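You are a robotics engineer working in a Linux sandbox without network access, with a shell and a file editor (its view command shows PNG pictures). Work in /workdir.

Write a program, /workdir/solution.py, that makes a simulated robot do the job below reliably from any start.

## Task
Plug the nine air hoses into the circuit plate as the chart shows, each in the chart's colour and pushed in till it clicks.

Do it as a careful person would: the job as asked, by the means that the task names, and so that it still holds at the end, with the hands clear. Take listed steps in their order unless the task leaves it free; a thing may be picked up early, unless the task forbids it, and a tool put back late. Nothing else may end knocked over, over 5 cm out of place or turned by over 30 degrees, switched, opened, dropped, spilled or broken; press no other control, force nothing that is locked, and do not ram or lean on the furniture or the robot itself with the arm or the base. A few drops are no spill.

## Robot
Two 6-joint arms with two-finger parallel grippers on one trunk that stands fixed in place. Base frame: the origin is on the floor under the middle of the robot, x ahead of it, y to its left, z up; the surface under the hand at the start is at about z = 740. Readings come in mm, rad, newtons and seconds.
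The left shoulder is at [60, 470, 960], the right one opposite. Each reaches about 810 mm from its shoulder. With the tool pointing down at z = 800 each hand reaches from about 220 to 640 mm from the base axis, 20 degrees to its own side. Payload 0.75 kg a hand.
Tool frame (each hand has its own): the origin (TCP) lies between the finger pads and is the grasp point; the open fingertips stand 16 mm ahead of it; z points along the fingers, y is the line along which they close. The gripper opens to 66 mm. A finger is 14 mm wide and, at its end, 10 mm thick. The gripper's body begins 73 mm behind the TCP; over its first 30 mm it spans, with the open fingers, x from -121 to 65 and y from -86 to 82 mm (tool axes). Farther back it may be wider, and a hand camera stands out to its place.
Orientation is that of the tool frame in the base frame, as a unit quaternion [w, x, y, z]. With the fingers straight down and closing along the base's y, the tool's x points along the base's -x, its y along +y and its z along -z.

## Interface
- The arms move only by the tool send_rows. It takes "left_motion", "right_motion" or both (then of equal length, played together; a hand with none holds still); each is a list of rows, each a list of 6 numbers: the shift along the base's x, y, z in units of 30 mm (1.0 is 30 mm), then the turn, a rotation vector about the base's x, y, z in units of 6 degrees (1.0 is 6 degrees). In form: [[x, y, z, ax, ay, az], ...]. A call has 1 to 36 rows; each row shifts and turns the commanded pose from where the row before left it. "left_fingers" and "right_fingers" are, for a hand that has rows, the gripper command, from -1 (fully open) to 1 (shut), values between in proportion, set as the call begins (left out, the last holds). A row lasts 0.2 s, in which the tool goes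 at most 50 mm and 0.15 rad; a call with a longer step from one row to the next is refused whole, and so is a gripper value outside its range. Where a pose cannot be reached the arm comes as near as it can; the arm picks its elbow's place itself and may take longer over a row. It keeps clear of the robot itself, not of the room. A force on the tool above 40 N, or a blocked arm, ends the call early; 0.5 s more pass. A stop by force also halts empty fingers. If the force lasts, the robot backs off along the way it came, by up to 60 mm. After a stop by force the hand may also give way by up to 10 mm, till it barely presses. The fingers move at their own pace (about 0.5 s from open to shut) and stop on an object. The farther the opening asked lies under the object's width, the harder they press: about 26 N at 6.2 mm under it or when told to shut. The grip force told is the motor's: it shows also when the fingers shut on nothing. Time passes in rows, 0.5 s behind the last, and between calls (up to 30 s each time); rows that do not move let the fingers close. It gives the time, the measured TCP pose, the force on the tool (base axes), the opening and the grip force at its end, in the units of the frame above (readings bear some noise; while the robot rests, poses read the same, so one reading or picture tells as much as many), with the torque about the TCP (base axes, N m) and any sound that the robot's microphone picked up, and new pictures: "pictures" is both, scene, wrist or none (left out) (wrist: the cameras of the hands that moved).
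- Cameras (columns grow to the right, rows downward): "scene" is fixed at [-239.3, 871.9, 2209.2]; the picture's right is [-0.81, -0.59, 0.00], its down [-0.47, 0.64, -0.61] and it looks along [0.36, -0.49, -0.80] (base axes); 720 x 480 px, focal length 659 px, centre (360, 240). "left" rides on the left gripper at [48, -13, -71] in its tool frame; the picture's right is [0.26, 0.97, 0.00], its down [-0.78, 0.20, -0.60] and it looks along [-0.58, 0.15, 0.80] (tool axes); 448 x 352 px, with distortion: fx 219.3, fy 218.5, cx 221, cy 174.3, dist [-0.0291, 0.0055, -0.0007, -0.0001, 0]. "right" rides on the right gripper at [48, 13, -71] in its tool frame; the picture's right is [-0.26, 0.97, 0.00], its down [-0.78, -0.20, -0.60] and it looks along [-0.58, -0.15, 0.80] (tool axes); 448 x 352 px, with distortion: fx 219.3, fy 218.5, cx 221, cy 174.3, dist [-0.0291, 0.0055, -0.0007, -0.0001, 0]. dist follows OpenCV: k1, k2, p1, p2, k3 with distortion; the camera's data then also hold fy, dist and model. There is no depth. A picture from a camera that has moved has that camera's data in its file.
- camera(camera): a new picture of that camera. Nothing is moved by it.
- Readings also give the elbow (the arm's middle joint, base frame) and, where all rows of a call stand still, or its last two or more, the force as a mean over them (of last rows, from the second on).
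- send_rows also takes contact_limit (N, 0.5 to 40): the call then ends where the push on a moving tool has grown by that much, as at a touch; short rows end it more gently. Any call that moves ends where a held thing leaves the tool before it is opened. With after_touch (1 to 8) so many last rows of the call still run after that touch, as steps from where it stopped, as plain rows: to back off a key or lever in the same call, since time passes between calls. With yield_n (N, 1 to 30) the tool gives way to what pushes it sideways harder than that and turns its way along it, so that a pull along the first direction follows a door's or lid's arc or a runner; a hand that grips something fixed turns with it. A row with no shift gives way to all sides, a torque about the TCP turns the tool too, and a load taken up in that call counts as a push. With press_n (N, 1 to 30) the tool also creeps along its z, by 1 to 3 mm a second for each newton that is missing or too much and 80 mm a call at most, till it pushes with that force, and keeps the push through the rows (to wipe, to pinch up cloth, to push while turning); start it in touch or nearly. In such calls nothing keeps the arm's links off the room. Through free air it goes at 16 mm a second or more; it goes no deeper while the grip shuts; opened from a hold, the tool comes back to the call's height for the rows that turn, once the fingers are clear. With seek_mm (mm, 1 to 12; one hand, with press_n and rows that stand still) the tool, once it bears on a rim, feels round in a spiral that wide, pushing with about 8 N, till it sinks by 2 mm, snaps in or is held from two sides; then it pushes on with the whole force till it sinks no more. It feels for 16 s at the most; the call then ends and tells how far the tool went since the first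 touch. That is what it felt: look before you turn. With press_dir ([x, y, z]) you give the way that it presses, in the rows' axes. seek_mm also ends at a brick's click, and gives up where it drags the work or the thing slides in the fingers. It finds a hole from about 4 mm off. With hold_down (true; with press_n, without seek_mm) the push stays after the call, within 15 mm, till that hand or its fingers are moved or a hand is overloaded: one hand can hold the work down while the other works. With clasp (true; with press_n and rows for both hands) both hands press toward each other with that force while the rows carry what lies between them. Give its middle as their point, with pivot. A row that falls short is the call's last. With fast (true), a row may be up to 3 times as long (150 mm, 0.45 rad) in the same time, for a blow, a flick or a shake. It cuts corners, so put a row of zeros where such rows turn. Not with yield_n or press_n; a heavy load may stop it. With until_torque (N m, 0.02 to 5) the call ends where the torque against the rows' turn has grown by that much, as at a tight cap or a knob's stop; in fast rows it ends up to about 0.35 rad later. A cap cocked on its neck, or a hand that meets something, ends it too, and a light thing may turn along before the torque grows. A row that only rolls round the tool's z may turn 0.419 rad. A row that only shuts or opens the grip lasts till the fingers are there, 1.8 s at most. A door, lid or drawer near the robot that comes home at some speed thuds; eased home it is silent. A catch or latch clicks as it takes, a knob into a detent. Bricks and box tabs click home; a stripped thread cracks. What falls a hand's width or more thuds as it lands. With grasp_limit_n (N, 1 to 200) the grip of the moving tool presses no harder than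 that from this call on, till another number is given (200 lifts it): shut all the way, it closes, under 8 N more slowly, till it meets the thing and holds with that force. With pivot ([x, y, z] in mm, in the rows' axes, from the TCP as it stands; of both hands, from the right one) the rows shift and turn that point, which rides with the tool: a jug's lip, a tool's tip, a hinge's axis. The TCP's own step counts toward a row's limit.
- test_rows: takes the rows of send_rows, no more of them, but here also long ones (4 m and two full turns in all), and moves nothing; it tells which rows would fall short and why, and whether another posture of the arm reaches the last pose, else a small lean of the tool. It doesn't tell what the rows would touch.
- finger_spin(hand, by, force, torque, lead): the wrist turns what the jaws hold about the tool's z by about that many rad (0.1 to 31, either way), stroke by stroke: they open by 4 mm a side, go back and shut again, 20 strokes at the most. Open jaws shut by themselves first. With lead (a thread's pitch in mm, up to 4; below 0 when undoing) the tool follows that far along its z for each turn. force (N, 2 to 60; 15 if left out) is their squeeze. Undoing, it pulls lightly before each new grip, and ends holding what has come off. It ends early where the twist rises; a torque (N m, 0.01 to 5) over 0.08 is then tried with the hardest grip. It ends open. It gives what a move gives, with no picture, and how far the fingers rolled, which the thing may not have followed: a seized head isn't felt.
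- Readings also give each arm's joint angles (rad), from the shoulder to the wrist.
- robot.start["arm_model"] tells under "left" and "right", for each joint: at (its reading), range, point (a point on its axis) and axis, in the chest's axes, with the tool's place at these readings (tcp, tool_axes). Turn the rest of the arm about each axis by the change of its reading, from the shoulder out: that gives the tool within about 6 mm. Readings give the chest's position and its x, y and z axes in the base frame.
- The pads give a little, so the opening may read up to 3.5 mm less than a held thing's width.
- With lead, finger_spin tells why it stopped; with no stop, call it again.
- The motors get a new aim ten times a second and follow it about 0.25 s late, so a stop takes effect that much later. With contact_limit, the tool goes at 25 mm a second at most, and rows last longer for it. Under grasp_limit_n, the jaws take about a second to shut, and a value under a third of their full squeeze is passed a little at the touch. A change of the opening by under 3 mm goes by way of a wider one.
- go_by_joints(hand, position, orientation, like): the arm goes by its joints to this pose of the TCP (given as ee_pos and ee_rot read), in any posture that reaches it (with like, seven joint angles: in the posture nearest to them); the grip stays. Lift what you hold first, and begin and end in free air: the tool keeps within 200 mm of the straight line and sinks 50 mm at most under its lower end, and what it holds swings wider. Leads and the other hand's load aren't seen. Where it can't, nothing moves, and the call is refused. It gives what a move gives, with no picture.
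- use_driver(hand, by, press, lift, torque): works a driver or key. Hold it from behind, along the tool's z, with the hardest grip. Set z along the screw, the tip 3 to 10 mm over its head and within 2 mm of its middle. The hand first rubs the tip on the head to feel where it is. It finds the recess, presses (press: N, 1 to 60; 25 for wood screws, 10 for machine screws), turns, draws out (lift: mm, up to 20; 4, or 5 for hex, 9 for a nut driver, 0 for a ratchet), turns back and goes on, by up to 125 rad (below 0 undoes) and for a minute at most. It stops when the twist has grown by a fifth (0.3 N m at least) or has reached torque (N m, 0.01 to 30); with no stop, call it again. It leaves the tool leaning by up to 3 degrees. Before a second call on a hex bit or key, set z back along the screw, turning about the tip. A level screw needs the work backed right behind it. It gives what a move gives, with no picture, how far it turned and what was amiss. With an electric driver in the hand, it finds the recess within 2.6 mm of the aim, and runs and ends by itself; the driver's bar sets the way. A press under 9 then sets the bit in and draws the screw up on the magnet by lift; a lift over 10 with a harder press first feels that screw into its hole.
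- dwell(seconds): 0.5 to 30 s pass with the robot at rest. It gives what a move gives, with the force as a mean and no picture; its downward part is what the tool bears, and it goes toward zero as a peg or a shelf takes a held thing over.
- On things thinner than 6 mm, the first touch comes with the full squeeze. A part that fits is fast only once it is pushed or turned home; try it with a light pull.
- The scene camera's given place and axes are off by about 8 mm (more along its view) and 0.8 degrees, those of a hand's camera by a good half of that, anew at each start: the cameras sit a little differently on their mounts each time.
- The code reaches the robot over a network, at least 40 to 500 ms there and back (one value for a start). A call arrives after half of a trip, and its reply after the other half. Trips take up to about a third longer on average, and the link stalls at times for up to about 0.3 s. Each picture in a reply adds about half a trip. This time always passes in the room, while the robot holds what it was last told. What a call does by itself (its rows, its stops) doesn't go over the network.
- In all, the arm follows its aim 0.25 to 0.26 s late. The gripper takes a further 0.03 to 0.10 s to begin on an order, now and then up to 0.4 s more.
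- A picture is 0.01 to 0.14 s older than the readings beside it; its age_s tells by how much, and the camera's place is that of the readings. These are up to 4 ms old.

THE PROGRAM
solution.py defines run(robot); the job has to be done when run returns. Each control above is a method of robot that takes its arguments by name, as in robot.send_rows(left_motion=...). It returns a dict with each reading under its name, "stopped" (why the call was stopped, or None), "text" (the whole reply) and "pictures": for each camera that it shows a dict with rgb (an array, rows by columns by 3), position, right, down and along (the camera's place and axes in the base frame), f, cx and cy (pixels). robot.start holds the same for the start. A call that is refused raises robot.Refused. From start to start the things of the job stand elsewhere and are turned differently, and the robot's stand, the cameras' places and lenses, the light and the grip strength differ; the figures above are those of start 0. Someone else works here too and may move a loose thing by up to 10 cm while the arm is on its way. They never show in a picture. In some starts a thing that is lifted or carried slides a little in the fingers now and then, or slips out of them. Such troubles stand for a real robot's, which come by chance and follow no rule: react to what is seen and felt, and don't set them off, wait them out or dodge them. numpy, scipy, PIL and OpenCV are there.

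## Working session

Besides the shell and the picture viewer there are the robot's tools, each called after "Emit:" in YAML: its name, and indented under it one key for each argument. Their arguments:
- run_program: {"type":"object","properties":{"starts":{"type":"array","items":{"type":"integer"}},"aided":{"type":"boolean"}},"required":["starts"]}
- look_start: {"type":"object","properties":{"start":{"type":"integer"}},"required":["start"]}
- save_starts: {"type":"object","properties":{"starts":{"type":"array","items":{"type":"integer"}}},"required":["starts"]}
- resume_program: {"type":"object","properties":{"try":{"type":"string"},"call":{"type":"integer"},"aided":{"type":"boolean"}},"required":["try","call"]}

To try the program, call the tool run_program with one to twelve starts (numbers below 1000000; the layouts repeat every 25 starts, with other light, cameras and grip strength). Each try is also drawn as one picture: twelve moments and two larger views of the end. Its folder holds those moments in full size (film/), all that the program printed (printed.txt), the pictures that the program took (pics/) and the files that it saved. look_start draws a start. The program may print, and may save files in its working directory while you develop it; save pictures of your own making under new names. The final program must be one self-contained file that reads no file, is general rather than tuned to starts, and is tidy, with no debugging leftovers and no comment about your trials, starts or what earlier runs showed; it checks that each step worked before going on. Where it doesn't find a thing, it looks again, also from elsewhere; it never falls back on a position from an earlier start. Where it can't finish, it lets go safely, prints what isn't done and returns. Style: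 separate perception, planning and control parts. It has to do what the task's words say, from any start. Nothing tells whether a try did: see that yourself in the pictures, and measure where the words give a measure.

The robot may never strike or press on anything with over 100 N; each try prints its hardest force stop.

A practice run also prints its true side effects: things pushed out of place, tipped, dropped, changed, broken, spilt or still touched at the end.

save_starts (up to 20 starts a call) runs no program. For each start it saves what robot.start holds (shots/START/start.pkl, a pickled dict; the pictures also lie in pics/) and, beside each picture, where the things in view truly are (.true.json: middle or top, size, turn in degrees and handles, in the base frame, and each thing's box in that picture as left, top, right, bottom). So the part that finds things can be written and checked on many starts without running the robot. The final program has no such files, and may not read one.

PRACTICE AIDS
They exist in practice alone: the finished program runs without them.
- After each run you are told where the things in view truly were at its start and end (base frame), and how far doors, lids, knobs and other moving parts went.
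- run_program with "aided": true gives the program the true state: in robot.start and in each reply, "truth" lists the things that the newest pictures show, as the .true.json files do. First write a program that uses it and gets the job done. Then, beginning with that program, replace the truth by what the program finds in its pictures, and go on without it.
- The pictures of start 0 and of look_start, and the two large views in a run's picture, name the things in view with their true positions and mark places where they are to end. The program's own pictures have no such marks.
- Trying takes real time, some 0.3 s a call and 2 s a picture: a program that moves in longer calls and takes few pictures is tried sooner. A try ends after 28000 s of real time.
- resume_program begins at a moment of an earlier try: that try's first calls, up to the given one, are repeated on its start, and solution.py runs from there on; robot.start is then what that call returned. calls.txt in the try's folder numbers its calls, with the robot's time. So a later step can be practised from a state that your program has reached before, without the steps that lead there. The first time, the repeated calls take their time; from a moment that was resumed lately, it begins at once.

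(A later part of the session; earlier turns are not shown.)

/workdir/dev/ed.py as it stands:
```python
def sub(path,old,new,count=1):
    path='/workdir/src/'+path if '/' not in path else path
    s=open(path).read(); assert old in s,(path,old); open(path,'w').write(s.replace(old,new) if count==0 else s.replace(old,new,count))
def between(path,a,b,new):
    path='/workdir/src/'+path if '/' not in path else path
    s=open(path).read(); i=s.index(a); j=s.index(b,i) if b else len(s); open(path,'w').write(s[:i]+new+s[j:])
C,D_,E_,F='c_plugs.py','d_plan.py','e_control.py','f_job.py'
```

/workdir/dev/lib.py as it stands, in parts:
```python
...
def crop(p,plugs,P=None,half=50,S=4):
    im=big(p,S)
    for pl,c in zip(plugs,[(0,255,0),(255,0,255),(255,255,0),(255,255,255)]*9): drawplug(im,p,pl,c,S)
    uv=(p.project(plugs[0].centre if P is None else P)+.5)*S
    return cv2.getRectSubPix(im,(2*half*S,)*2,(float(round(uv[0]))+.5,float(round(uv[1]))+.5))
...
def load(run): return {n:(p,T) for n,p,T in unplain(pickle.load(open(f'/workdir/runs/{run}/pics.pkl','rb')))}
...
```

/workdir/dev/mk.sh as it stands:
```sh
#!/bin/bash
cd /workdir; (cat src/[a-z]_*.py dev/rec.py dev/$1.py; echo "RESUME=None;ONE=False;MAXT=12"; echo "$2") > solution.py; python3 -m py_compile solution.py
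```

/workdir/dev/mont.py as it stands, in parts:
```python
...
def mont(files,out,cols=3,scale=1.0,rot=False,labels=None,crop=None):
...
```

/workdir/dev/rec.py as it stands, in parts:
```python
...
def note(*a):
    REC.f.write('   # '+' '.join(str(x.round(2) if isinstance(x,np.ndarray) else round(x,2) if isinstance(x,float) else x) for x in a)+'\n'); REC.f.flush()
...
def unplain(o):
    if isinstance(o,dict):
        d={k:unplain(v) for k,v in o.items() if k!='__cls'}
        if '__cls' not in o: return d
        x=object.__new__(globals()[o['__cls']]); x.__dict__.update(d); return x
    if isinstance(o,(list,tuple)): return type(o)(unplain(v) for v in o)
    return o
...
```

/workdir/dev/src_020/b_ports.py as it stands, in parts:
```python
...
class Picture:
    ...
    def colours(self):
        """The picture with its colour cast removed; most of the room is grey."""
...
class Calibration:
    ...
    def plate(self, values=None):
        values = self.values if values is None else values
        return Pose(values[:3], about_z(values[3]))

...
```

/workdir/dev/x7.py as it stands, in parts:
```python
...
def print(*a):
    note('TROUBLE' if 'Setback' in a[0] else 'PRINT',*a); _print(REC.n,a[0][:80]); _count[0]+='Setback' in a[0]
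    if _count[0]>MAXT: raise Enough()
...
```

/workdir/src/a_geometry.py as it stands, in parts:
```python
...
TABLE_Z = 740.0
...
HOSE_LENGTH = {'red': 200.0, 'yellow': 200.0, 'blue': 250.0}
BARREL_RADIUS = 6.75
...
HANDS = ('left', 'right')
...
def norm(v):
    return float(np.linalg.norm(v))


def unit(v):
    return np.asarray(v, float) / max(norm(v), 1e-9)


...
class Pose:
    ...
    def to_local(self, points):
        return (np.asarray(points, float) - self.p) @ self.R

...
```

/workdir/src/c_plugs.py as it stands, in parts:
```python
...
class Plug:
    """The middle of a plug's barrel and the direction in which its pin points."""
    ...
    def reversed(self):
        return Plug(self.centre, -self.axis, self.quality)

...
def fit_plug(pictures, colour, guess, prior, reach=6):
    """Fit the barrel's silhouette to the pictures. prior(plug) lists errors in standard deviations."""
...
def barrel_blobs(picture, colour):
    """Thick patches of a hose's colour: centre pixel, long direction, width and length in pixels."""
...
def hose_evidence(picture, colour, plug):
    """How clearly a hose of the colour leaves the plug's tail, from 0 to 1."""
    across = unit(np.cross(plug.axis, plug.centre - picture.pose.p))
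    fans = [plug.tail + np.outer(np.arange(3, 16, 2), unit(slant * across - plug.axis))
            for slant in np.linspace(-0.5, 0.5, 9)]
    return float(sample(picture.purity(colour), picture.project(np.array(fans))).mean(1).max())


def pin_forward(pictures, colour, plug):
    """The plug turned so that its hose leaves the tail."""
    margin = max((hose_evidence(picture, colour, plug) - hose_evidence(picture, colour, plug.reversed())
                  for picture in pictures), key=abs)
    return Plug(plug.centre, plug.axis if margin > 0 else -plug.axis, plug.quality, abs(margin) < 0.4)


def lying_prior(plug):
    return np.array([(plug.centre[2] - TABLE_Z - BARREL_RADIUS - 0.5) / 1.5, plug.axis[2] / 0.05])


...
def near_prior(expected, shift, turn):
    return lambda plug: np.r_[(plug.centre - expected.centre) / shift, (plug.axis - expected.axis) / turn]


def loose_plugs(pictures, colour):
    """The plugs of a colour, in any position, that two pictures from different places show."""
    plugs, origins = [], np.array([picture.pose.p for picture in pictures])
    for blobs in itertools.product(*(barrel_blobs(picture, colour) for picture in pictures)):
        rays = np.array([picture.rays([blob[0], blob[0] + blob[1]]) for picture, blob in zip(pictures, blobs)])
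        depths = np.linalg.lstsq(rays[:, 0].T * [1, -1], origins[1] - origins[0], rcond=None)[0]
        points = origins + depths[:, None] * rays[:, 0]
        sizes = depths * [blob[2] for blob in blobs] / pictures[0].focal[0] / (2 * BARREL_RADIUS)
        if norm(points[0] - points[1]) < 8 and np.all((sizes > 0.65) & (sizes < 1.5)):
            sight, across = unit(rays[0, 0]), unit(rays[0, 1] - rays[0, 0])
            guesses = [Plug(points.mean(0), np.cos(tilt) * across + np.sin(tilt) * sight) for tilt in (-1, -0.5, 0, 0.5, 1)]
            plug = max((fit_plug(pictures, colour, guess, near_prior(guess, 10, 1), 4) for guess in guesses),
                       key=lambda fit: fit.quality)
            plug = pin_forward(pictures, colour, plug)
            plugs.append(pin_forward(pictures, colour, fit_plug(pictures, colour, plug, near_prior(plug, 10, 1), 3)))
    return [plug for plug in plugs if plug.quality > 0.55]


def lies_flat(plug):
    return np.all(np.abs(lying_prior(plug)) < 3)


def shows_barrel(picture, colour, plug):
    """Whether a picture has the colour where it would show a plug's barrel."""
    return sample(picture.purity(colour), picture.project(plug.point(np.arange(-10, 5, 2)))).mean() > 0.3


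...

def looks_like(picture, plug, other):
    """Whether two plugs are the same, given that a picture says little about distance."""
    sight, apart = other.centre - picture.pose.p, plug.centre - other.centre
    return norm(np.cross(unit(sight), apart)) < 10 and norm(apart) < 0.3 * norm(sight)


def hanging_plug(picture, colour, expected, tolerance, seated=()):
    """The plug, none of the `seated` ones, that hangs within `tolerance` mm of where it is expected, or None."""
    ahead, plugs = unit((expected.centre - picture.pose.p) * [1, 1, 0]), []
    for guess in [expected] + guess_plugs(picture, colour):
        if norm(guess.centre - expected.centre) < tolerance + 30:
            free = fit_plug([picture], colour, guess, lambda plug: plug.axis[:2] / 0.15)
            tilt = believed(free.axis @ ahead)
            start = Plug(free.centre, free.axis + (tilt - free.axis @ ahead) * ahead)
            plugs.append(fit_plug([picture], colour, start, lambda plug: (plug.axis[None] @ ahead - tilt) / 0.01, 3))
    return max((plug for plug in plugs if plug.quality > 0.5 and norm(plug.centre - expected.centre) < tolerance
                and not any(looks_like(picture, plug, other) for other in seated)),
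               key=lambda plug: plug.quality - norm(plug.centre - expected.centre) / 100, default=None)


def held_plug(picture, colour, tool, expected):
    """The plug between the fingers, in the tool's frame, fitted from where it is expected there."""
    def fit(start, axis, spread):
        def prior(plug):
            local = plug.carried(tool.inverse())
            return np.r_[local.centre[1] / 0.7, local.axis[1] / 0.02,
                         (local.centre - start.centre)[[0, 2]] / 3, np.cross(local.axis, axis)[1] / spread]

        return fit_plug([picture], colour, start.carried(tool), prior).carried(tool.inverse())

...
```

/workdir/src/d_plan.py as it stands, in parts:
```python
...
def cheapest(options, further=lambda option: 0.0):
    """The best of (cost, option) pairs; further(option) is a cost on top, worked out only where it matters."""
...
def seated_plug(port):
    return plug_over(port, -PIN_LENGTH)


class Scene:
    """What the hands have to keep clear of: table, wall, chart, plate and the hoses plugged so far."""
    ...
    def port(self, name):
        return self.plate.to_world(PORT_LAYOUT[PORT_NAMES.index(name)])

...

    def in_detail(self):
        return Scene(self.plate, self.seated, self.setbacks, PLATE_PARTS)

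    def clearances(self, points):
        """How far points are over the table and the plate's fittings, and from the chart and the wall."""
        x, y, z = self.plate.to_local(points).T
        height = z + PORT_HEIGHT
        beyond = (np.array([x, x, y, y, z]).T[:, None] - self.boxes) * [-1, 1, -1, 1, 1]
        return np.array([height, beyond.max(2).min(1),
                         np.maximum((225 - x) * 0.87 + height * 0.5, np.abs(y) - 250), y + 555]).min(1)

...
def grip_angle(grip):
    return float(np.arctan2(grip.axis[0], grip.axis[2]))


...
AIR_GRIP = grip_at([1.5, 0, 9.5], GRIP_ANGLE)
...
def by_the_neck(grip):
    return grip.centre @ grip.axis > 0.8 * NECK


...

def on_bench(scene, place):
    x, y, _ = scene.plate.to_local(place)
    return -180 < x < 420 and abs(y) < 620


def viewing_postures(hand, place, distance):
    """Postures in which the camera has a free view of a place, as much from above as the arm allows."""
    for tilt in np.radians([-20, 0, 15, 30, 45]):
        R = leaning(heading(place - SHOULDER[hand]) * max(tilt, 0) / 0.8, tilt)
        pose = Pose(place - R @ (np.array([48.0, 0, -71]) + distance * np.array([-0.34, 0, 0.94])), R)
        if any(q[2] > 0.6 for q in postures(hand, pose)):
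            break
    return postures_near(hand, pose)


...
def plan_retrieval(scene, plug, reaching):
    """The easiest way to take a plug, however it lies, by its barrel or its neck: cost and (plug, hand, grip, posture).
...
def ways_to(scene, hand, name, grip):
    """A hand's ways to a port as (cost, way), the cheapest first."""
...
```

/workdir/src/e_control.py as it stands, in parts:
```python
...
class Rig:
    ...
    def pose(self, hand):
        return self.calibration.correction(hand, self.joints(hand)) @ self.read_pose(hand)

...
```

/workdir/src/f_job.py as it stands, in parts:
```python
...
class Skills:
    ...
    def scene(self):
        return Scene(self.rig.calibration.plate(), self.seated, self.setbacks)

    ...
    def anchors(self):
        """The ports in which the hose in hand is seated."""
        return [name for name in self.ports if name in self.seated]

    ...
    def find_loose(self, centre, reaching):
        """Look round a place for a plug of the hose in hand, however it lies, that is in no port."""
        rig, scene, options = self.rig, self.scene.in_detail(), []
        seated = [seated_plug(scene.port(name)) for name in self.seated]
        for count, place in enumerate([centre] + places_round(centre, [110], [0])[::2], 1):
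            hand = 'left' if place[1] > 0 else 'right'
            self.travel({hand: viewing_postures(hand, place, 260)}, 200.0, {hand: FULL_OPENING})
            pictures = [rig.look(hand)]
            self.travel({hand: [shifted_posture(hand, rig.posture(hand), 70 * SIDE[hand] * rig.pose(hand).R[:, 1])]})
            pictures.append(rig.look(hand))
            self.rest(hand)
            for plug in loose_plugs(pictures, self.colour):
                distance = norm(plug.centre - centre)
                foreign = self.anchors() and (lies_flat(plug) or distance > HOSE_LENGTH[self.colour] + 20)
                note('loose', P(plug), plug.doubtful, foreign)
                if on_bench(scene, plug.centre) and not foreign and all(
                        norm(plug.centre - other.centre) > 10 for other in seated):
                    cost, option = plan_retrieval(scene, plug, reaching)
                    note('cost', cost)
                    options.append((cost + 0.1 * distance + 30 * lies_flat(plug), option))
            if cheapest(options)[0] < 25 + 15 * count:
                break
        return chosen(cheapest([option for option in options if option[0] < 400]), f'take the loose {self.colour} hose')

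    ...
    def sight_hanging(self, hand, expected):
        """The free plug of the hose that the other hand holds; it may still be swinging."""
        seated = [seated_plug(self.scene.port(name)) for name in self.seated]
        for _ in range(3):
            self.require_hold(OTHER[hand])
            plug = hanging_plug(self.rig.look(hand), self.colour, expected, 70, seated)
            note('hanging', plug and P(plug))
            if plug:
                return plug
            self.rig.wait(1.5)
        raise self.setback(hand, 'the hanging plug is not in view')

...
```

```bash
cd /workdir; export OMP_NUM_THREADS=1 OPENBLAS_NUM_THREADS=1; cat > dev/t37.py <<'E'
exec(open('/workdir/dev/lib.py').read())
ims=[]
for run in sys.argv[1:]:
    P=load(run); lines=open(f'runs/{run}/log.txt').read().split('\n')
    idx=[i for i,l in enumerate(lines) if 'CHECKPOINT' in l]
    for a,b in zip(idx[::2],idx[1::2]):
        ns=[int(l.split()[0]) for l in lines[a:b] if ' camera ' in l]
        d=unplain(pickle.load(open(f'runs/{run}/cp_{lines[b].split()[2]}.pkl','rb'))); st=d['state']; sc=Scene(d['rig'].calibration.plate(),st['seated'])
        pics=[P[n][0] for n in ns]; t=time.time(); L=loose_plugs(pics,st['colour']); t=time.time()-t
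        name,=set(st['ports'])-st['seated']; reach={h:cheapest(ways_to(sc,h,name,AIR_GRIP))[0] for h in HANDS}
        for pl in L:
            s=min(norm(pl.centre-seated_plug(sc.port(n)).centre) for n in st['seated'])
            if lies_flat(pl): continue
            out=f'{run[-2:]} {ns} {pl.centre.round(1)} {pl.axis} q{pl.quality:.2f} {pl.doubtful} seat{s:.0f} t{t:.1f}'
            if s>10:
                t=time.time(); c,o=plan_retrieval(sc.in_detail(),pl,reach); out+=f' cost {c:.0f} {o and (o[1],round(np.degrees(grip_angle(o[2]))),by_the_neck(o[2]))} reach {reach["left"]:.0f} {reach["right"]:.0f} t{time.time()-t:.1f}'
                ims+=[crop(p,[pl],half=25,S=4) for p in pics]
            print(out)
mont(ims,'v/m.png',8,1,True,['']*len(ims))
E
python3 dev/t37.py 021_start50 021_start54 021_start59
```

```text
50 [68, 71] [469.9 -62.5 805.3] [ 0.03  0.03 -1.  ] q0.90 False seat1 t1.1
50 [68, 71] [ 483.3 -328.2  748.9] [ 0.97 -0.19 -0.16] q0.98 False seat273 t1.1 cost 3 ('right', 54, np.False_) reach 2 2 t0.0
50 [138, 141] [378.  -10.9 811.4] [ 0.27 -0.51  0.82] q0.72 True seat81 t1.1 cost 92 ('right', 106, np.False_) reach 2 1 t0.0
50 [138, 141] [340.   61.5 804.4] [-0.06 -0.1  -0.99] q0.80 False seat1 t1797852370.8
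50 [138, 141] [278.7 173.4 751. ] [-0.87 -0.24  0.43] q0.95 False seat139 t1797852370.8 cost 11 ('left', 71, np.False_) reach 2 1 t0.1
50 [188, 191] [302.8 -22.  778.2] [ 0.05  0.98 -0.18] q0.60 False seat30 t2.2 cost 64 ('right', 54, np.True_) reach 2 45 t0.3
50 [188, 191] [294.6  74.2 801. ] [ 0.02 -1.   -0.04] q0.84 False seat48 t1797852373.5 cost 7 ('left', 54, np.False_) reach 2 45 t0.1
50 [237, 240] [ 398.9 -244.5  805.7] [ 0.07 -0.06 -1.  ] q0.90 False seat2 t0.4
54 [69, 72] [574.6 -60.6 806.1] [ 0.09  0.04 -0.99] q0.91 False seat2 t0.7
54 [69, 72] [ 663.4 -262.7  768.9] [ 0.59 -0.58 -0.56] q0.55 True seat223 t0.7 cost 138 ('right', 54, np.True_) reach 5 2 t0.1
54 [122, 125] [424.4 -70.1 807.7] [ 0.05  0.47 -0.88] q0.89 False seat91 t1.1 cost 5 ('right', 54, np.False_) reach 2 1 t0.0
54 [122, 125] [390.5  14.9 798.4] [-0.17 -0.09 -0.98] q0.88 False seat7 t1797852376.7
54 [122, 125] [439.  144.4 757. ] [-0.18 -0.47  0.86] q0.76 True seat148 t1797852376.7 cost 92 ('left', 106, np.False_) reach 2 1 t0.0
54 [172, 175] [328.6  39.5 795.4] [ 0.04 -0.87 -0.49] q0.89 False seat66 t0.8 cost 5 ('right', 54, np.False_) reach 1 2 t0.0
54 [172, 175] [ 343.8 -177.6  775.3] [0.99 0.08 0.1 ] q0.55 False seat105 t1797852377.7 cost 40 ('right', 88, np.True_) reach 1 2 t0.1
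54 [220, 223] [341.1 -77.5 807.8] [ 0.13  0.01 -0.99] q0.69 False seat4 t1.3
54 [220, 223] [ 322.6 -179.8  765.8] [-0.14  0.15  0.98] q0.61 True seat49 t1.3 cost 3106 ('right', 106, np.False_) reach inf 1 t0.0
54 [220, 223] [ 346.5 -165.   802.1] [ 0.77 -0.61  0.18] q0.58 False seat6 t1797852379.4
59 [75, 78] [516.  -56.1 805.2] [ 0.06  0.05 -1.  ] q0.84 False seat1 t0.7
59 [75, 78] [ 618.4 -335.   745.9] [ 0.97 -0.2  -0.16] q0.92 False seat304 t0.7 cost 14 ('right', 54, np.True_) reach 2 25 t0.0
59 [127, 130] [396.7 208.6 743.4] [-0.96 -0.17  0.23] q0.88 False seat223 t1.0 cost 34 ('left', 106, np.False_) reach 1 2 t0.1
59 [127, 130] [423.3  -4.  801.7] [-0.12  0.06 -0.99] q0.85 False seat4 t1797852381.5
59 [127, 130] [413.8 100.8 774.8] [-0.64 -0.04  0.77] q0.72 True seat109 t1797852381.5 cost 107 ('left', 106, np.False_) reach 1 2 t0.0
59 [178, 181] [341.9  93.1 790.7] [ 0.4  -0.84 -0.37] q0.95 False seat121 t1.8 cost 14 ('left', 54, np.True_) reach 1 2 t0.1
59 [228, 231] [339.2 -25.9 807.5] [ 0.12 -0.01 -0.99] q0.58 False seat2 t1.4
```

Emit:
resume_program:
  try: "021_start50"
  call: 72

```text
start 50: the program ran to its end; ended at 322 s after 81 calls; force stops 0; side effects: none; picture: runs/022_start50/film.png
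truly, at the start (base frame, mm): air hose middle [443.0, 358.0, 743.0]; hose plug middle [298.0, 351.0, 747.0], turned -87.0 degrees; hose plug middle [588.0, 365.0, 747.0], turned -87.0 degrees; air hose middle [397.0, 312.0, 743.0]; hose plug middle [252.0, 307.0, 747.0], turned -88.0 degrees; hose plug middle [542.0, 316.0, 747.0], turned -88.0 degrees; air hose middle [457.0, 256.0, 743.0]; hose plug middle [315.0, 284.0, 747.0], turned -101.0 degrees; hose plug middle [600.0, 228.0, 747.0], turned -101.0 degrees; air hose middle [395.0, 214.0, 743.0]; hose plug middle [275.0, 211.0, 747.0], turned -89.0 degrees; hose plug middle [515.0, 217.0, 747.0], turned -89.0 degrees; air hose middle [395.0, 175.0, 743.0]; hose plug middle [274.0, 176.0, 747.0], turned -90.0 degrees; hose plug middle [515.0, 175.0, 747.0], turned -90.0 degrees; air hose middle [363.0, -332.0, 743.0]
truly, at the end (base frame, mm): air hose middle [443.0, 358.0, 743.0]; hose plug middle [298.0, 351.0, 747.0], turned -87.0 degrees; hose plug middle [588.0, 365.0, 747.0], turned -87.0 degrees; air hose middle [397.0, 312.0, 743.0]; hose plug middle [252.0, 307.0, 747.0], turned -88.0 degrees; hose plug middle [542.0, 316.0, 747.0], turned -88.0 degrees; air hose middle [457.0, 256.0, 743.0]; hose plug middle [315.0, 284.0, 747.0], turned -101.0 degrees; hose plug middle [600.0, 228.0, 747.0], turned -101.0 degrees; air hose middle [395.0, 214.0, 743.0]; hose plug middle [275.0, 211.0, 747.0], turned -89.0 degrees; hose plug middle [515.0, 217.0, 747.0], turned -89.0 degrees; air hose middle [395.0, 175.0, 743.0]; hose plug middle [274.0, 176.0, 747.0], turned -90.0 degrees; hose plug middle [515.0, 175.0, 747.0], turned -90.0 degrees; air hose middle [363.0, -332.0, 743.0]
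13 Setback: the plug is not where it was
```

```bash
cd /workdir; cut -c1-200 runs/022_start50/log.txt | grep -v "^[0-9]* camera" | head -90
```

```text
   # >> begin red ('B2', 'C2')
   # CHECKPOINT 0 0
   # >> retrieve
1 send_rows t=148.3 right n=11 p=[426.0, -58.3, 966.4] F=[-9.5, -11.2, -3.2] w=65.9 {'right_fingers': -1.0}  
3 send_rows t=150.5 right n=6 p=[427.2, -127.8, 964.5] F=[8.8, 9.5, 2.4] w=65.9   
5 send_rows t=153.4 right n=10 p=[331.2, -328.5, 1031.9] F=[5.5, 3.3, 2.6] w=65.9   
   # loose [470.4 -62.2 803.4] ax[ 0.03  0.04 -1.  ] q0.90 ang 178.3 False False
   # loose [ 479.7 -406.5  741.4] ax[0.75 0.44 0.49] q1.00 ang 56.5 False True
   # loose [ 485.7 -334.   742.6] ax[0.73 0.46 0.5 ] q1.00 ang 55.6 False True
   # loose [ 650.5 -193.7  813.2] ax[-0.73  0.3   0.62] q0.99 ang -49.8 True True
   # loose [ 664.7 -194.2  835.8] ax[ 0.77 -0.32 -0.56] q1.00 ang 125.9 True True
   # loose [ 639.  -194.3  788.2] ax[-0.67  0.31  0.68] q0.99 ang -44.8 True False
   # cost 2553.49
   # loose [ 625.3 -194.1  765.3] ax[-0.61  0.3   0.74] q0.99 ang -39.5 True False
   # cost 2859.71
6 send_rows t=160.1 right n=12 p=[495.4, -76.2, 950.9] F=[-9.6, -10.4, -1.9] w=65.9 {'right_fingers': -1.0}  
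8 send_rows t=162.2 right n=6 p=[511.3, -145.4, 947.8] F=[10.2, 8.6, 0.4] w=65.9   
10 send_rows t=165.1 right n=10 p=[332.2, -327.3, 1031.0] F=[5.0, 4.0, 1.1] w=65.9   
   # loose [535.8  29.2 790.9] ax[-0.93  0.19 -0.32] q0.98 ang -109.2 False False
   # cost 27.86
   # loose [ 625.4 -194.4  764.7] ax[-0.56  0.26  0.79] q0.90 ang -35.2 True False
   # cost 3670.76
   # loose [ 638.4 -194.8  787.8] ax[ 0.57 -0.3  -0.76] q0.84 ang 143.0 True False
   # cost 250.71
   # retrieve [535.8  29.2 790.9] ax[-0.93  0.19 -0.32] q0.98 ang -109.2 right [40.   0.   6.1] ax[1.   0.   0.03] q0.00 ang 88.4 [0.68 1.06 0.88 0.63 0.5  0.29]
11 send_rows t=170.7 right n=17 p=[547.3, -25.4, 858.4] F=[-7.3, -5.3, 2.1] w=27.9 {'right_fingers': 0.1515151515151515}  
12 send_rows t=173.9 right n=13 p=[509.8, -25.0, 839.0] F=[-9.0, -10.9, -0.6] w=27.9   
   # refit [530.3  28.1 790.7] ax[-0.89  0.41 -0.21] q0.19 ang -103.5
   # TROUBLE Setback: the plug is not where it was
   # >> regroup
14 dwell t=175.9  {'seconds': 1.0}  
15 send_rows t=177.2 right n=3 p=[509.9, -24.8, 839.1] F=[-7.1, -9.7, 1.2] w=27.9 {'right_fingers': 0.1515151515151515}  
16 send_rows t=179.2 right n=7 p=[508.7, -24.3, 885.7] F=[1.2, 1.1, -5.1] w=27.9   
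17 send_rows t=182.7 right n=14 p=[331.8, -326.4, 1031.7] F=[4.6, 3.7, 1.2] w=27.9   
   # CHECKPOINT 17 17
   # >> retrieve
18 send_rows t=185.9 right n=12 p=[426.3, -58.4, 966.4] F=[-9.8, -11.4, -2.6] w=66.2 {'right_fingers': -1.0}  
20 send_rows t=188.0 right n=6 p=[428.6, -130.3, 963.6] F=[8.7, 9.1, 1.5] w=66.2   
22 send_rows t=190.9 right n=10 p=[332.1, -328.1, 1031.7] F=[5.3, 4.2, 2.3] w=66.2   
   # loose [471.7 -61.6 793.5] ax[ 0.36  0.09 -0.93] q0.68 ang 158.6 True False
   # cost 100.34
   # loose [ 479.3 -405.4  742.5] ax[0.77 0.42 0.47] q1.00 ang 58.8 False True
   # loose [ 485.2 -332.6  744.5] ax[0.69 0.49 0.54] q1.00 ang 52.0 False True
   # loose [ 664.1 -194.   836.3] ax[-0.78  0.32  0.54] q1.00 ang -55.4 True True
   # loose [ 638.2 -194.2  789.1] ax[ 0.67 -0.31 -0.67] q0.98 ang 135.1 True False
   # cost 205.89
   # loose [ 650.  -193.7  813.7] ax[-0.74  0.3   0.61] q1.00 ang -50.6 True True
   # loose [ 623.5 -193.6  767.4] ax[-0.6   0.3   0.74] q1.00 ang -39.4 True False
   # cost 2598.55
23 send_rows t=197.8 right n=12 p=[494.9, -75.7, 950.0] F=[-8.6, -10.7, -2.0] w=66.2 {'right_fingers': -1.0}  
25 send_rows t=199.9 right n=6 p=[510.7, -144.0, 948.0] F=[10.3, 8.1, 1.2] w=66.2   
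27 send_rows t=202.8 right n=10 p=[331.9, -327.6, 1031.2] F=[4.6, 3.9, 1.5] w=66.2   
   # loose [514.2  31.1 786.1] ax[-0.92  0.39  0.06] q0.88 ang -86.0 False False
   # cost 61.4
   # loose [ 625.1 -194.   765.1] ax[-0.55  0.26  0.79] q0.92 ang -34.8 True False
   # cost 3611.59
28 send_rows t=207.6 left n=12 p=[441.5, 60.8, 947.7] F=[-6.1, 8.1, -1.1] w=65.3 {'left_fingers': -1.0}  
30 send_rows t=209.7 left n=6 p=[456.3, 127.7, 946.0] F=[8.7, -7.9, -0.1] w=65.3   
32 send_rows t=212.6 left n=10 p=[329.3, 333.0, 1031.1] F=[4.4, -2.7, 1.8] w=65.3   
   # loose [469.8 -61.7 803.9] ax[ 0.05 -0.   -1.  ] q0.89 ang 177.1 False False
   # loose [513.8  31.  786.2] ax[-0.89  0.45  0.01] q0.93 ang -89.1 False False
   # cost 53.37
   # retrieve [513.8  31.  786.2] ax[-0.89  0.45  0.01] q0.93 ang -89.1 left [ 0.   0.  10.4] ax[ 0.96  0.   -0.27] q0.00 ang 105.6 [ 0.8   1.04  0.77 -0.09  1.09  0.36]
33 send_rows t=217.2 left n=16 p=[496.6, 44.0, 864.2] F=[-6.4, 7.1, -0.5] w=27.7 {'left_fingers': 0.1515151515151515}  
34 send_rows t=219.3 left n=7 p=[504.2, 39.3, 825.9] F=[-8.9, 8.0, 1.5] w=27.7   
   # refit [513.8  30.5 785.4] ax[-0.89  0.46 -0.02] q0.79 ang -91.0
36 send_rows t=221.4 left n=6 p=[509.5, 37.0, 803.7] F=[0.7, -0.3, 2.2] w=27.7   
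   # refit [514.3  30.3 784.9] ax[-0.88  0.47 -0.01] q0.67 ang -90.8
   # >> settle left
38 send_rows t=222.7 left n=2 p=[511.7, 34.1, 797.9] F=[-10.7, 9.8, 3.6] w=27.7   
39 send_rows t=223.8 left n=2 p=[512.0, 33.9, 797.9] F=[-9.3, 7.3, 3.8] w=27.6   
40 send_rows t=224.8 left n=2 p=[512.0, 34.0, 797.9] F=[2.7, -3.1, 6.0] w=27.5   
   # left [-0.44  2.29 -2.58  0.33  0.26  0.11]
   # >> close left
41 send_rows t=226.2 left n=3 p=[512.2, 34.6, 797.8] F=[1.2, -3.2, 7.4] w=12.4 {'left_fingers': 1.0}  
   # expected [ 2.1  1.2 12.4] ax[ 0.96 -0.   -0.27] q0.67 ang 106.0 got [ 2.9  0.4 12. ] ax[ 0.96 -0.04 -0.27] q0.62 ang 105.7
43 send_rows t=229.3 left n=10 p=[504.7, 21.6, 853.4] F=[1.7, -1.6, -4.0] w=12.5   
   # CHECKPOINT 43 43
   # >> hand_over
44 send_rows t=251.2 left n=18 p=[435.0, 5.4, 870.0] F=[-2.8, 4.1, 3.5] w=12.4   
45 send_rows t=256.1 right n=21 p=[476.2, -87.3, 969.7] F=[-10.5, -4.0, -1.2] w=66.2 {'right_fingers': -1.0}  
46 send_rows t=258.4 right n=8 p=[454.1, -39.4, 922.8] F=[-4.4, -2.5, 1.4] w=66.2   
47 send_rows t=260.3 right n=6 p=[442.0, -9.8, 916.3] F=[-8.9, -7.8, 1.5] w=66.2   
   # >> settle right
48 send_rows t=261.3 right n=2 p=[441.1, -7.6, 917.4] F=[-8.4, -5.2, 0.2] w=66.2   
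   # left [-0.88 -0.92 -0.53  0.06  0.01  0.08]
   # >> close right
49 send_rows t=262.9 right n=3 p=[438.8, -5.9, 917.4] F=[-3.8, -3.9, 1.3] w=2.6 {'right_fingers': 1.0}  
   # expected [34.5 -0.2 26.5] ax[ 0.81 -0.    0.59] q0.00 ang 53.9 got [33.   1.2 28.5] ax[ 0.81 -0.    0.59] q0.00 ang 53.9
   # CHECKPOINT 49 49
```

View /workdir/v/m.png

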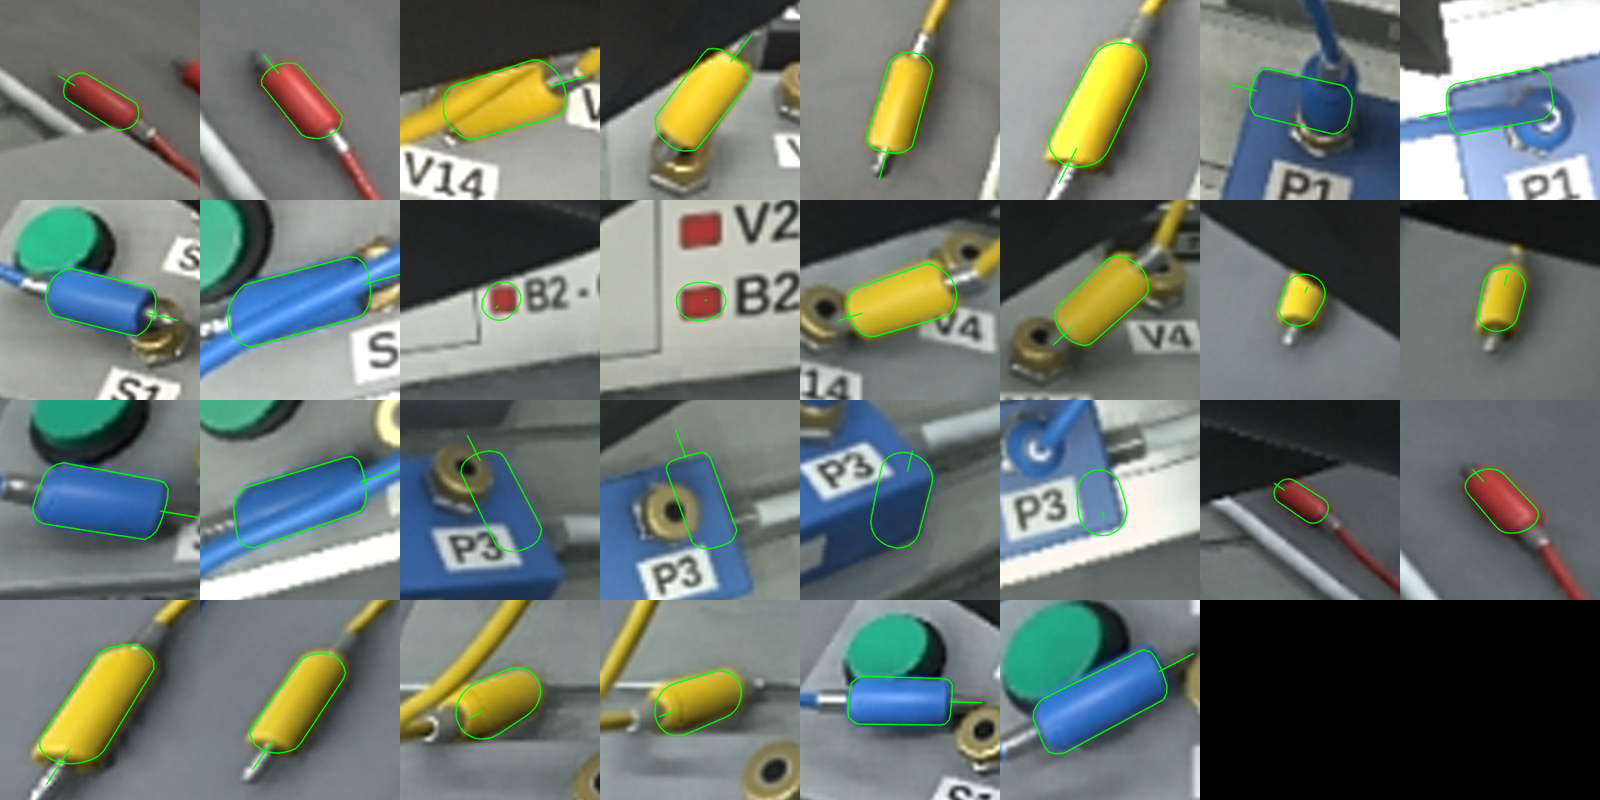

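```bash
cd /workdir; cut -c1-150 runs/022_start50/log.txt | grep  "#" | tail -32; cat > /tmp/e3.py <<'E'
exec(open('dev/ed.py').read())
between(C,"def pin_forward(","def lying_prior",'''def pin_forward(pictures, colour, plug):
    """The plug turned so that its hose leaves the tail, which is seldom the lower end."""
    margin = np.mean([hose_evidence(picture, colour, plug) - hose_evidence(picture, colour, plug.reversed())
                      for picture in pictures]) - 0.6 * plug.axis[2]
    return Plug(plug.centre, plug.axis if margin > 0 else -plug.axis, plug.quality, abs(margin) < 0.4)


''')
between(C,"def loose_plugs(","def lies_flat",'''def looks_like(picture, plug, other):
    """Whether two plugs are the same, given that a picture says little about distance."""
    sight, apart = other.centre - picture.pose.p, plug.centre - other.centre
    return norm(np.cross(unit(sight), apart)) < 10 and norm(apart) < 0.3 * norm(sight)


def loose_plugs(pictures, colour, seated):
    """The plugs of a colour, in any position, that two pictures from different places show besides the `seated` ones."""
    plugs, origins = [], np.array([picture.pose.p for picture in pictures])
    for blobs in itertools.product(*(barrel_blobs(picture, colour) for picture in pictures)):
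        rays = np.array([picture.rays([blob[0], blob[0] + blob[1]]) for picture, blob in zip(pictures, blobs)])
        depths = np.linalg.lstsq(rays[:, 0].T * [1, -1], origins[1] - origins[0], rcond=None)[0]
        points = origins + depths[:, None] * rays[:, 0]
        sizes = depths * [blob[2] for blob in blobs] / pictures[0].focal[0] / (2 * BARREL_RADIUS)
        if norm(points[0] - points[1]) < 8 and norm(points[0] - origins[0]) < 350 and np.all((sizes > 0.65) & (sizes < 1.5)):
            sight, across = unit(rays[0, 0]), unit(rays[0, 1] - rays[0, 0])
            guesses = [Plug(points.mean(0), np.cos(tilt) * across + np.sin(tilt) * sight) for tilt in (-1, -0.5, 0, 0.5, 1)]
            plug = max((fit_plug(pictures, colour, guess, near_prior(guess, 10, 1), 4) for guess in guesses),
                       key=lambda fit: fit.quality)
            plug = pin_forward(pictures, colour, plug)
            plugs.append(pin_forward(pictures, colour, fit_plug(pictures, colour, plug, near_prior(plug, 10, 1), 3)))
    return [plug for plug in plugs if plug.quality > 0.67
            and not any(all(looks_like(picture, plug, other) for picture in pictures) for other in seated)]


''')
between(C,"def lies_flat","def shows_barrel","")
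s=open('src/c_plugs.py').read(); i=s.rindex("def looks_like"); j=s.index("def hanging_plug"); open('src/c_plugs.py','w').write(s[:i]+s[j:])
between(D_,"def on_bench(","def viewing_postures",'''def on_bench(scene, place):
    """Whether a plug can lie at a place; the chart and the next bench have things of the same colours."""
    x, y, _ = scene.plate.to_local(place)
    return -180 < x < 420 and abs(y) < 620 and (place[2] < TABLE_Z + 15 or scene.clearances(place[None])[2] > 25)


''')
sub(D_,'''    def in_detail(self):''','''    def seated_plugs(self):
        return [seated_plug(self.port(name)) for name in self.seated]

    def in_detail(self):''')
sub(F,'''        seated = [seated_plug(scene.port(name)) for name in self.seated]
        for count, place''','''        for count, place''')
sub(F,'''        seated = [seated_plug(self.scene.port(name)) for name in self.seated]
''','')
sub(F,"expected, 70, seated)","expected, 70, self.scene.seated_plugs())")
between(F,"            for plug in loose_plugs(pictures, self.colour):","            if cheapest(options)[0] < 25",'''            for plug in loose_plugs(pictures, self.colour, scene.seated_plugs()):
                distance, on_table = norm(plug.centre - centre), plug.centre[2] < TABLE_Z + 13
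                foreign = self.anchors() and (on_table or distance > HOSE_LENGTH[self.colour] + 20)
                note('loose', P(plug), plug.doubtful, foreign)
                if on_bench(scene, plug.centre) and not foreign:
                    cost, option = plan_retrieval(scene, plug, reaching)
                    note('cost', cost)
                    options.append((cost + 0.1 * distance + 30 * on_table, option))
''')
sub(F,"if option[0] < 400]","if option[0] < 250]")
sub('/workdir/dev/t37.py',"loose_plugs(pics,st['colour']); t=time.time()-t","loose_plugs(pics,st['colour'],sc.seated_plugs()); t=0")
sub('/workdir/dev/t37.py',"if lies_flat(pl): continue","if pl.centre[2]<753 or not on_bench(sc,pl.centre): continue")
sub('/workdir/dev/t37.py',"t=time.time(); c,o","c,o")
sub('/workdir/dev/t37.py'," t{time.time()-t:.1f}","")
E
python3 /tmp/e3.py;  export OMP_NUM_THREADS=1 OPENBLAS_NUM_THREADS=1; python3 dev/t37.py 021_start50 021_start54 021_start59; dev/mk.sh x7 "RESUME='021_start50/cp_241.pkl';MAXT=14"
```

```text
   # CHECKPOINT 43 43
   # >> hand_over
   # >> settle right
   # left [-0.88 -0.92 -0.53  0.06  0.01  0.08]
   # >> close right
   # expected [34.5 -0.2 26.5] ax[ 0.81 -0.    0.59] q0.00 ang 53.9 got [33.   1.2 28.5] ax[ 0.81 -0.    0.59] q0.00 ang 53.9
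   # CHECKPOINT 49 49
   # >> let_go left
   # CHECKPOINT 52 52
   # >> hand_over
   # hanging [401.  -29.3 828.7] ax[-0.    0.15 -0.99] q1.00 ang -180.0
   # hanging [401.4 -28.8 830.1] ax[-0.02  0.08 -1.  ] q0.92 ang -178.7
   # hanging [401.3 -29.  830.5] ax[ 0.    0.16 -0.99] q0.94 ang 179.8
   # >> settle left
   # left [-0.54  0.15 -2.05  0.01  0.19  0.11]
   # >> close left
   # expected [ 1.6 -0.2 10.4] ax[0.81 0.   0.59] q0.94 ang 53.7 got [ 0.6  0.  10.7] ax[ 0.82 -0.01  0.57] q0.92 ang 54.9
   # CHECKPOINT 64 64
   # >> let_go right
   # CHECKPOINT 67 67
   # >> bring_second left C2
   # >> plug_in
   # held [ 0.7 -0.4 10.8] ax[ 0.82 -0.    0.57] q0.88 ang 55.6 port True [-0.12 -0.09 -0.84]
   # above [-0.36 -1.72  0.59] for [0. 0. 0.]
   # landing [-0.51 -0.65 -1.84]
   # push 5 [-0.48  0.28 -3.87]
   # push 8 [-0.47  0.19 -5.73]
   # push 11 [-0.53  0.08 -9.02]
   # SEATED C2 left 0 [-0.51 -0.65 -1.84] [-0.12 -0.52 -9.02]
   # >> let_go left
   # CHECKPOINT 81 81
   # real 303.25
50 [138, 141] [378.2 -11.3 811.4] [-0.27  0.51 -0.82] q0.72 False seat82 t0.0 cost 10 ('right', 54, np.False_) reach 2 1
50 [188, 191] [294.6  74.2 801. ] [ 0.02 -1.   -0.04] q0.84 False seat48 t0.0 cost 7 ('left', 54, np.False_) reach 2 45
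54 [122, 125] [424.4 -70.1 807.7] [ 0.05  0.47 -0.88] q0.89 False seat91 t0.0 cost 5 ('right', 54, np.False_) reach 2 1
54 [122, 125] [439.  144.4 757. ] [ 0.18  0.47 -0.86] q0.76 False seat148 t0.0 cost 9 ('left', 54, np.False_) reach 2 1
54 [172, 175] [328.6  39.5 795.4] [ 0.04 -0.87 -0.49] q0.89 False seat66 t0.0 cost 5 ('right', 54, np.False_) reach 1 2
59 [127, 130] [413.8 100.8 774.8] [ 0.64  0.04 -0.77] q0.72 True seat109 t0.0 cost 70 ('left', 54, np.False_) reach 1 2
59 [178, 181] [341.9  93.1 790.7] [ 0.4  -0.84 -0.37] q0.95 False seat121 t0.0 cost 14 ('left', 54, np.True_) reach 1 2
```

```bash
cd /workdir; python3 - <<'E'
exec(open('dev/ed.py').read())
sub(F,'''                distance, on_table = norm(plug.centre - centre), plug.centre[2] < TABLE_Z + 13
                foreign = self.anchors() and (on_table or distance''','''                distance, height = norm(plug.centre - centre), plug.centre[2] - TABLE_Z
                foreign = self.anchors() and (height < 13 or distance''')
sub(F,"+ 30 * on_table, option","+ 40 * (height < 22), option")
E
dev/mk.sh x7 "MAXT=10"
```

```text
(no output)
```

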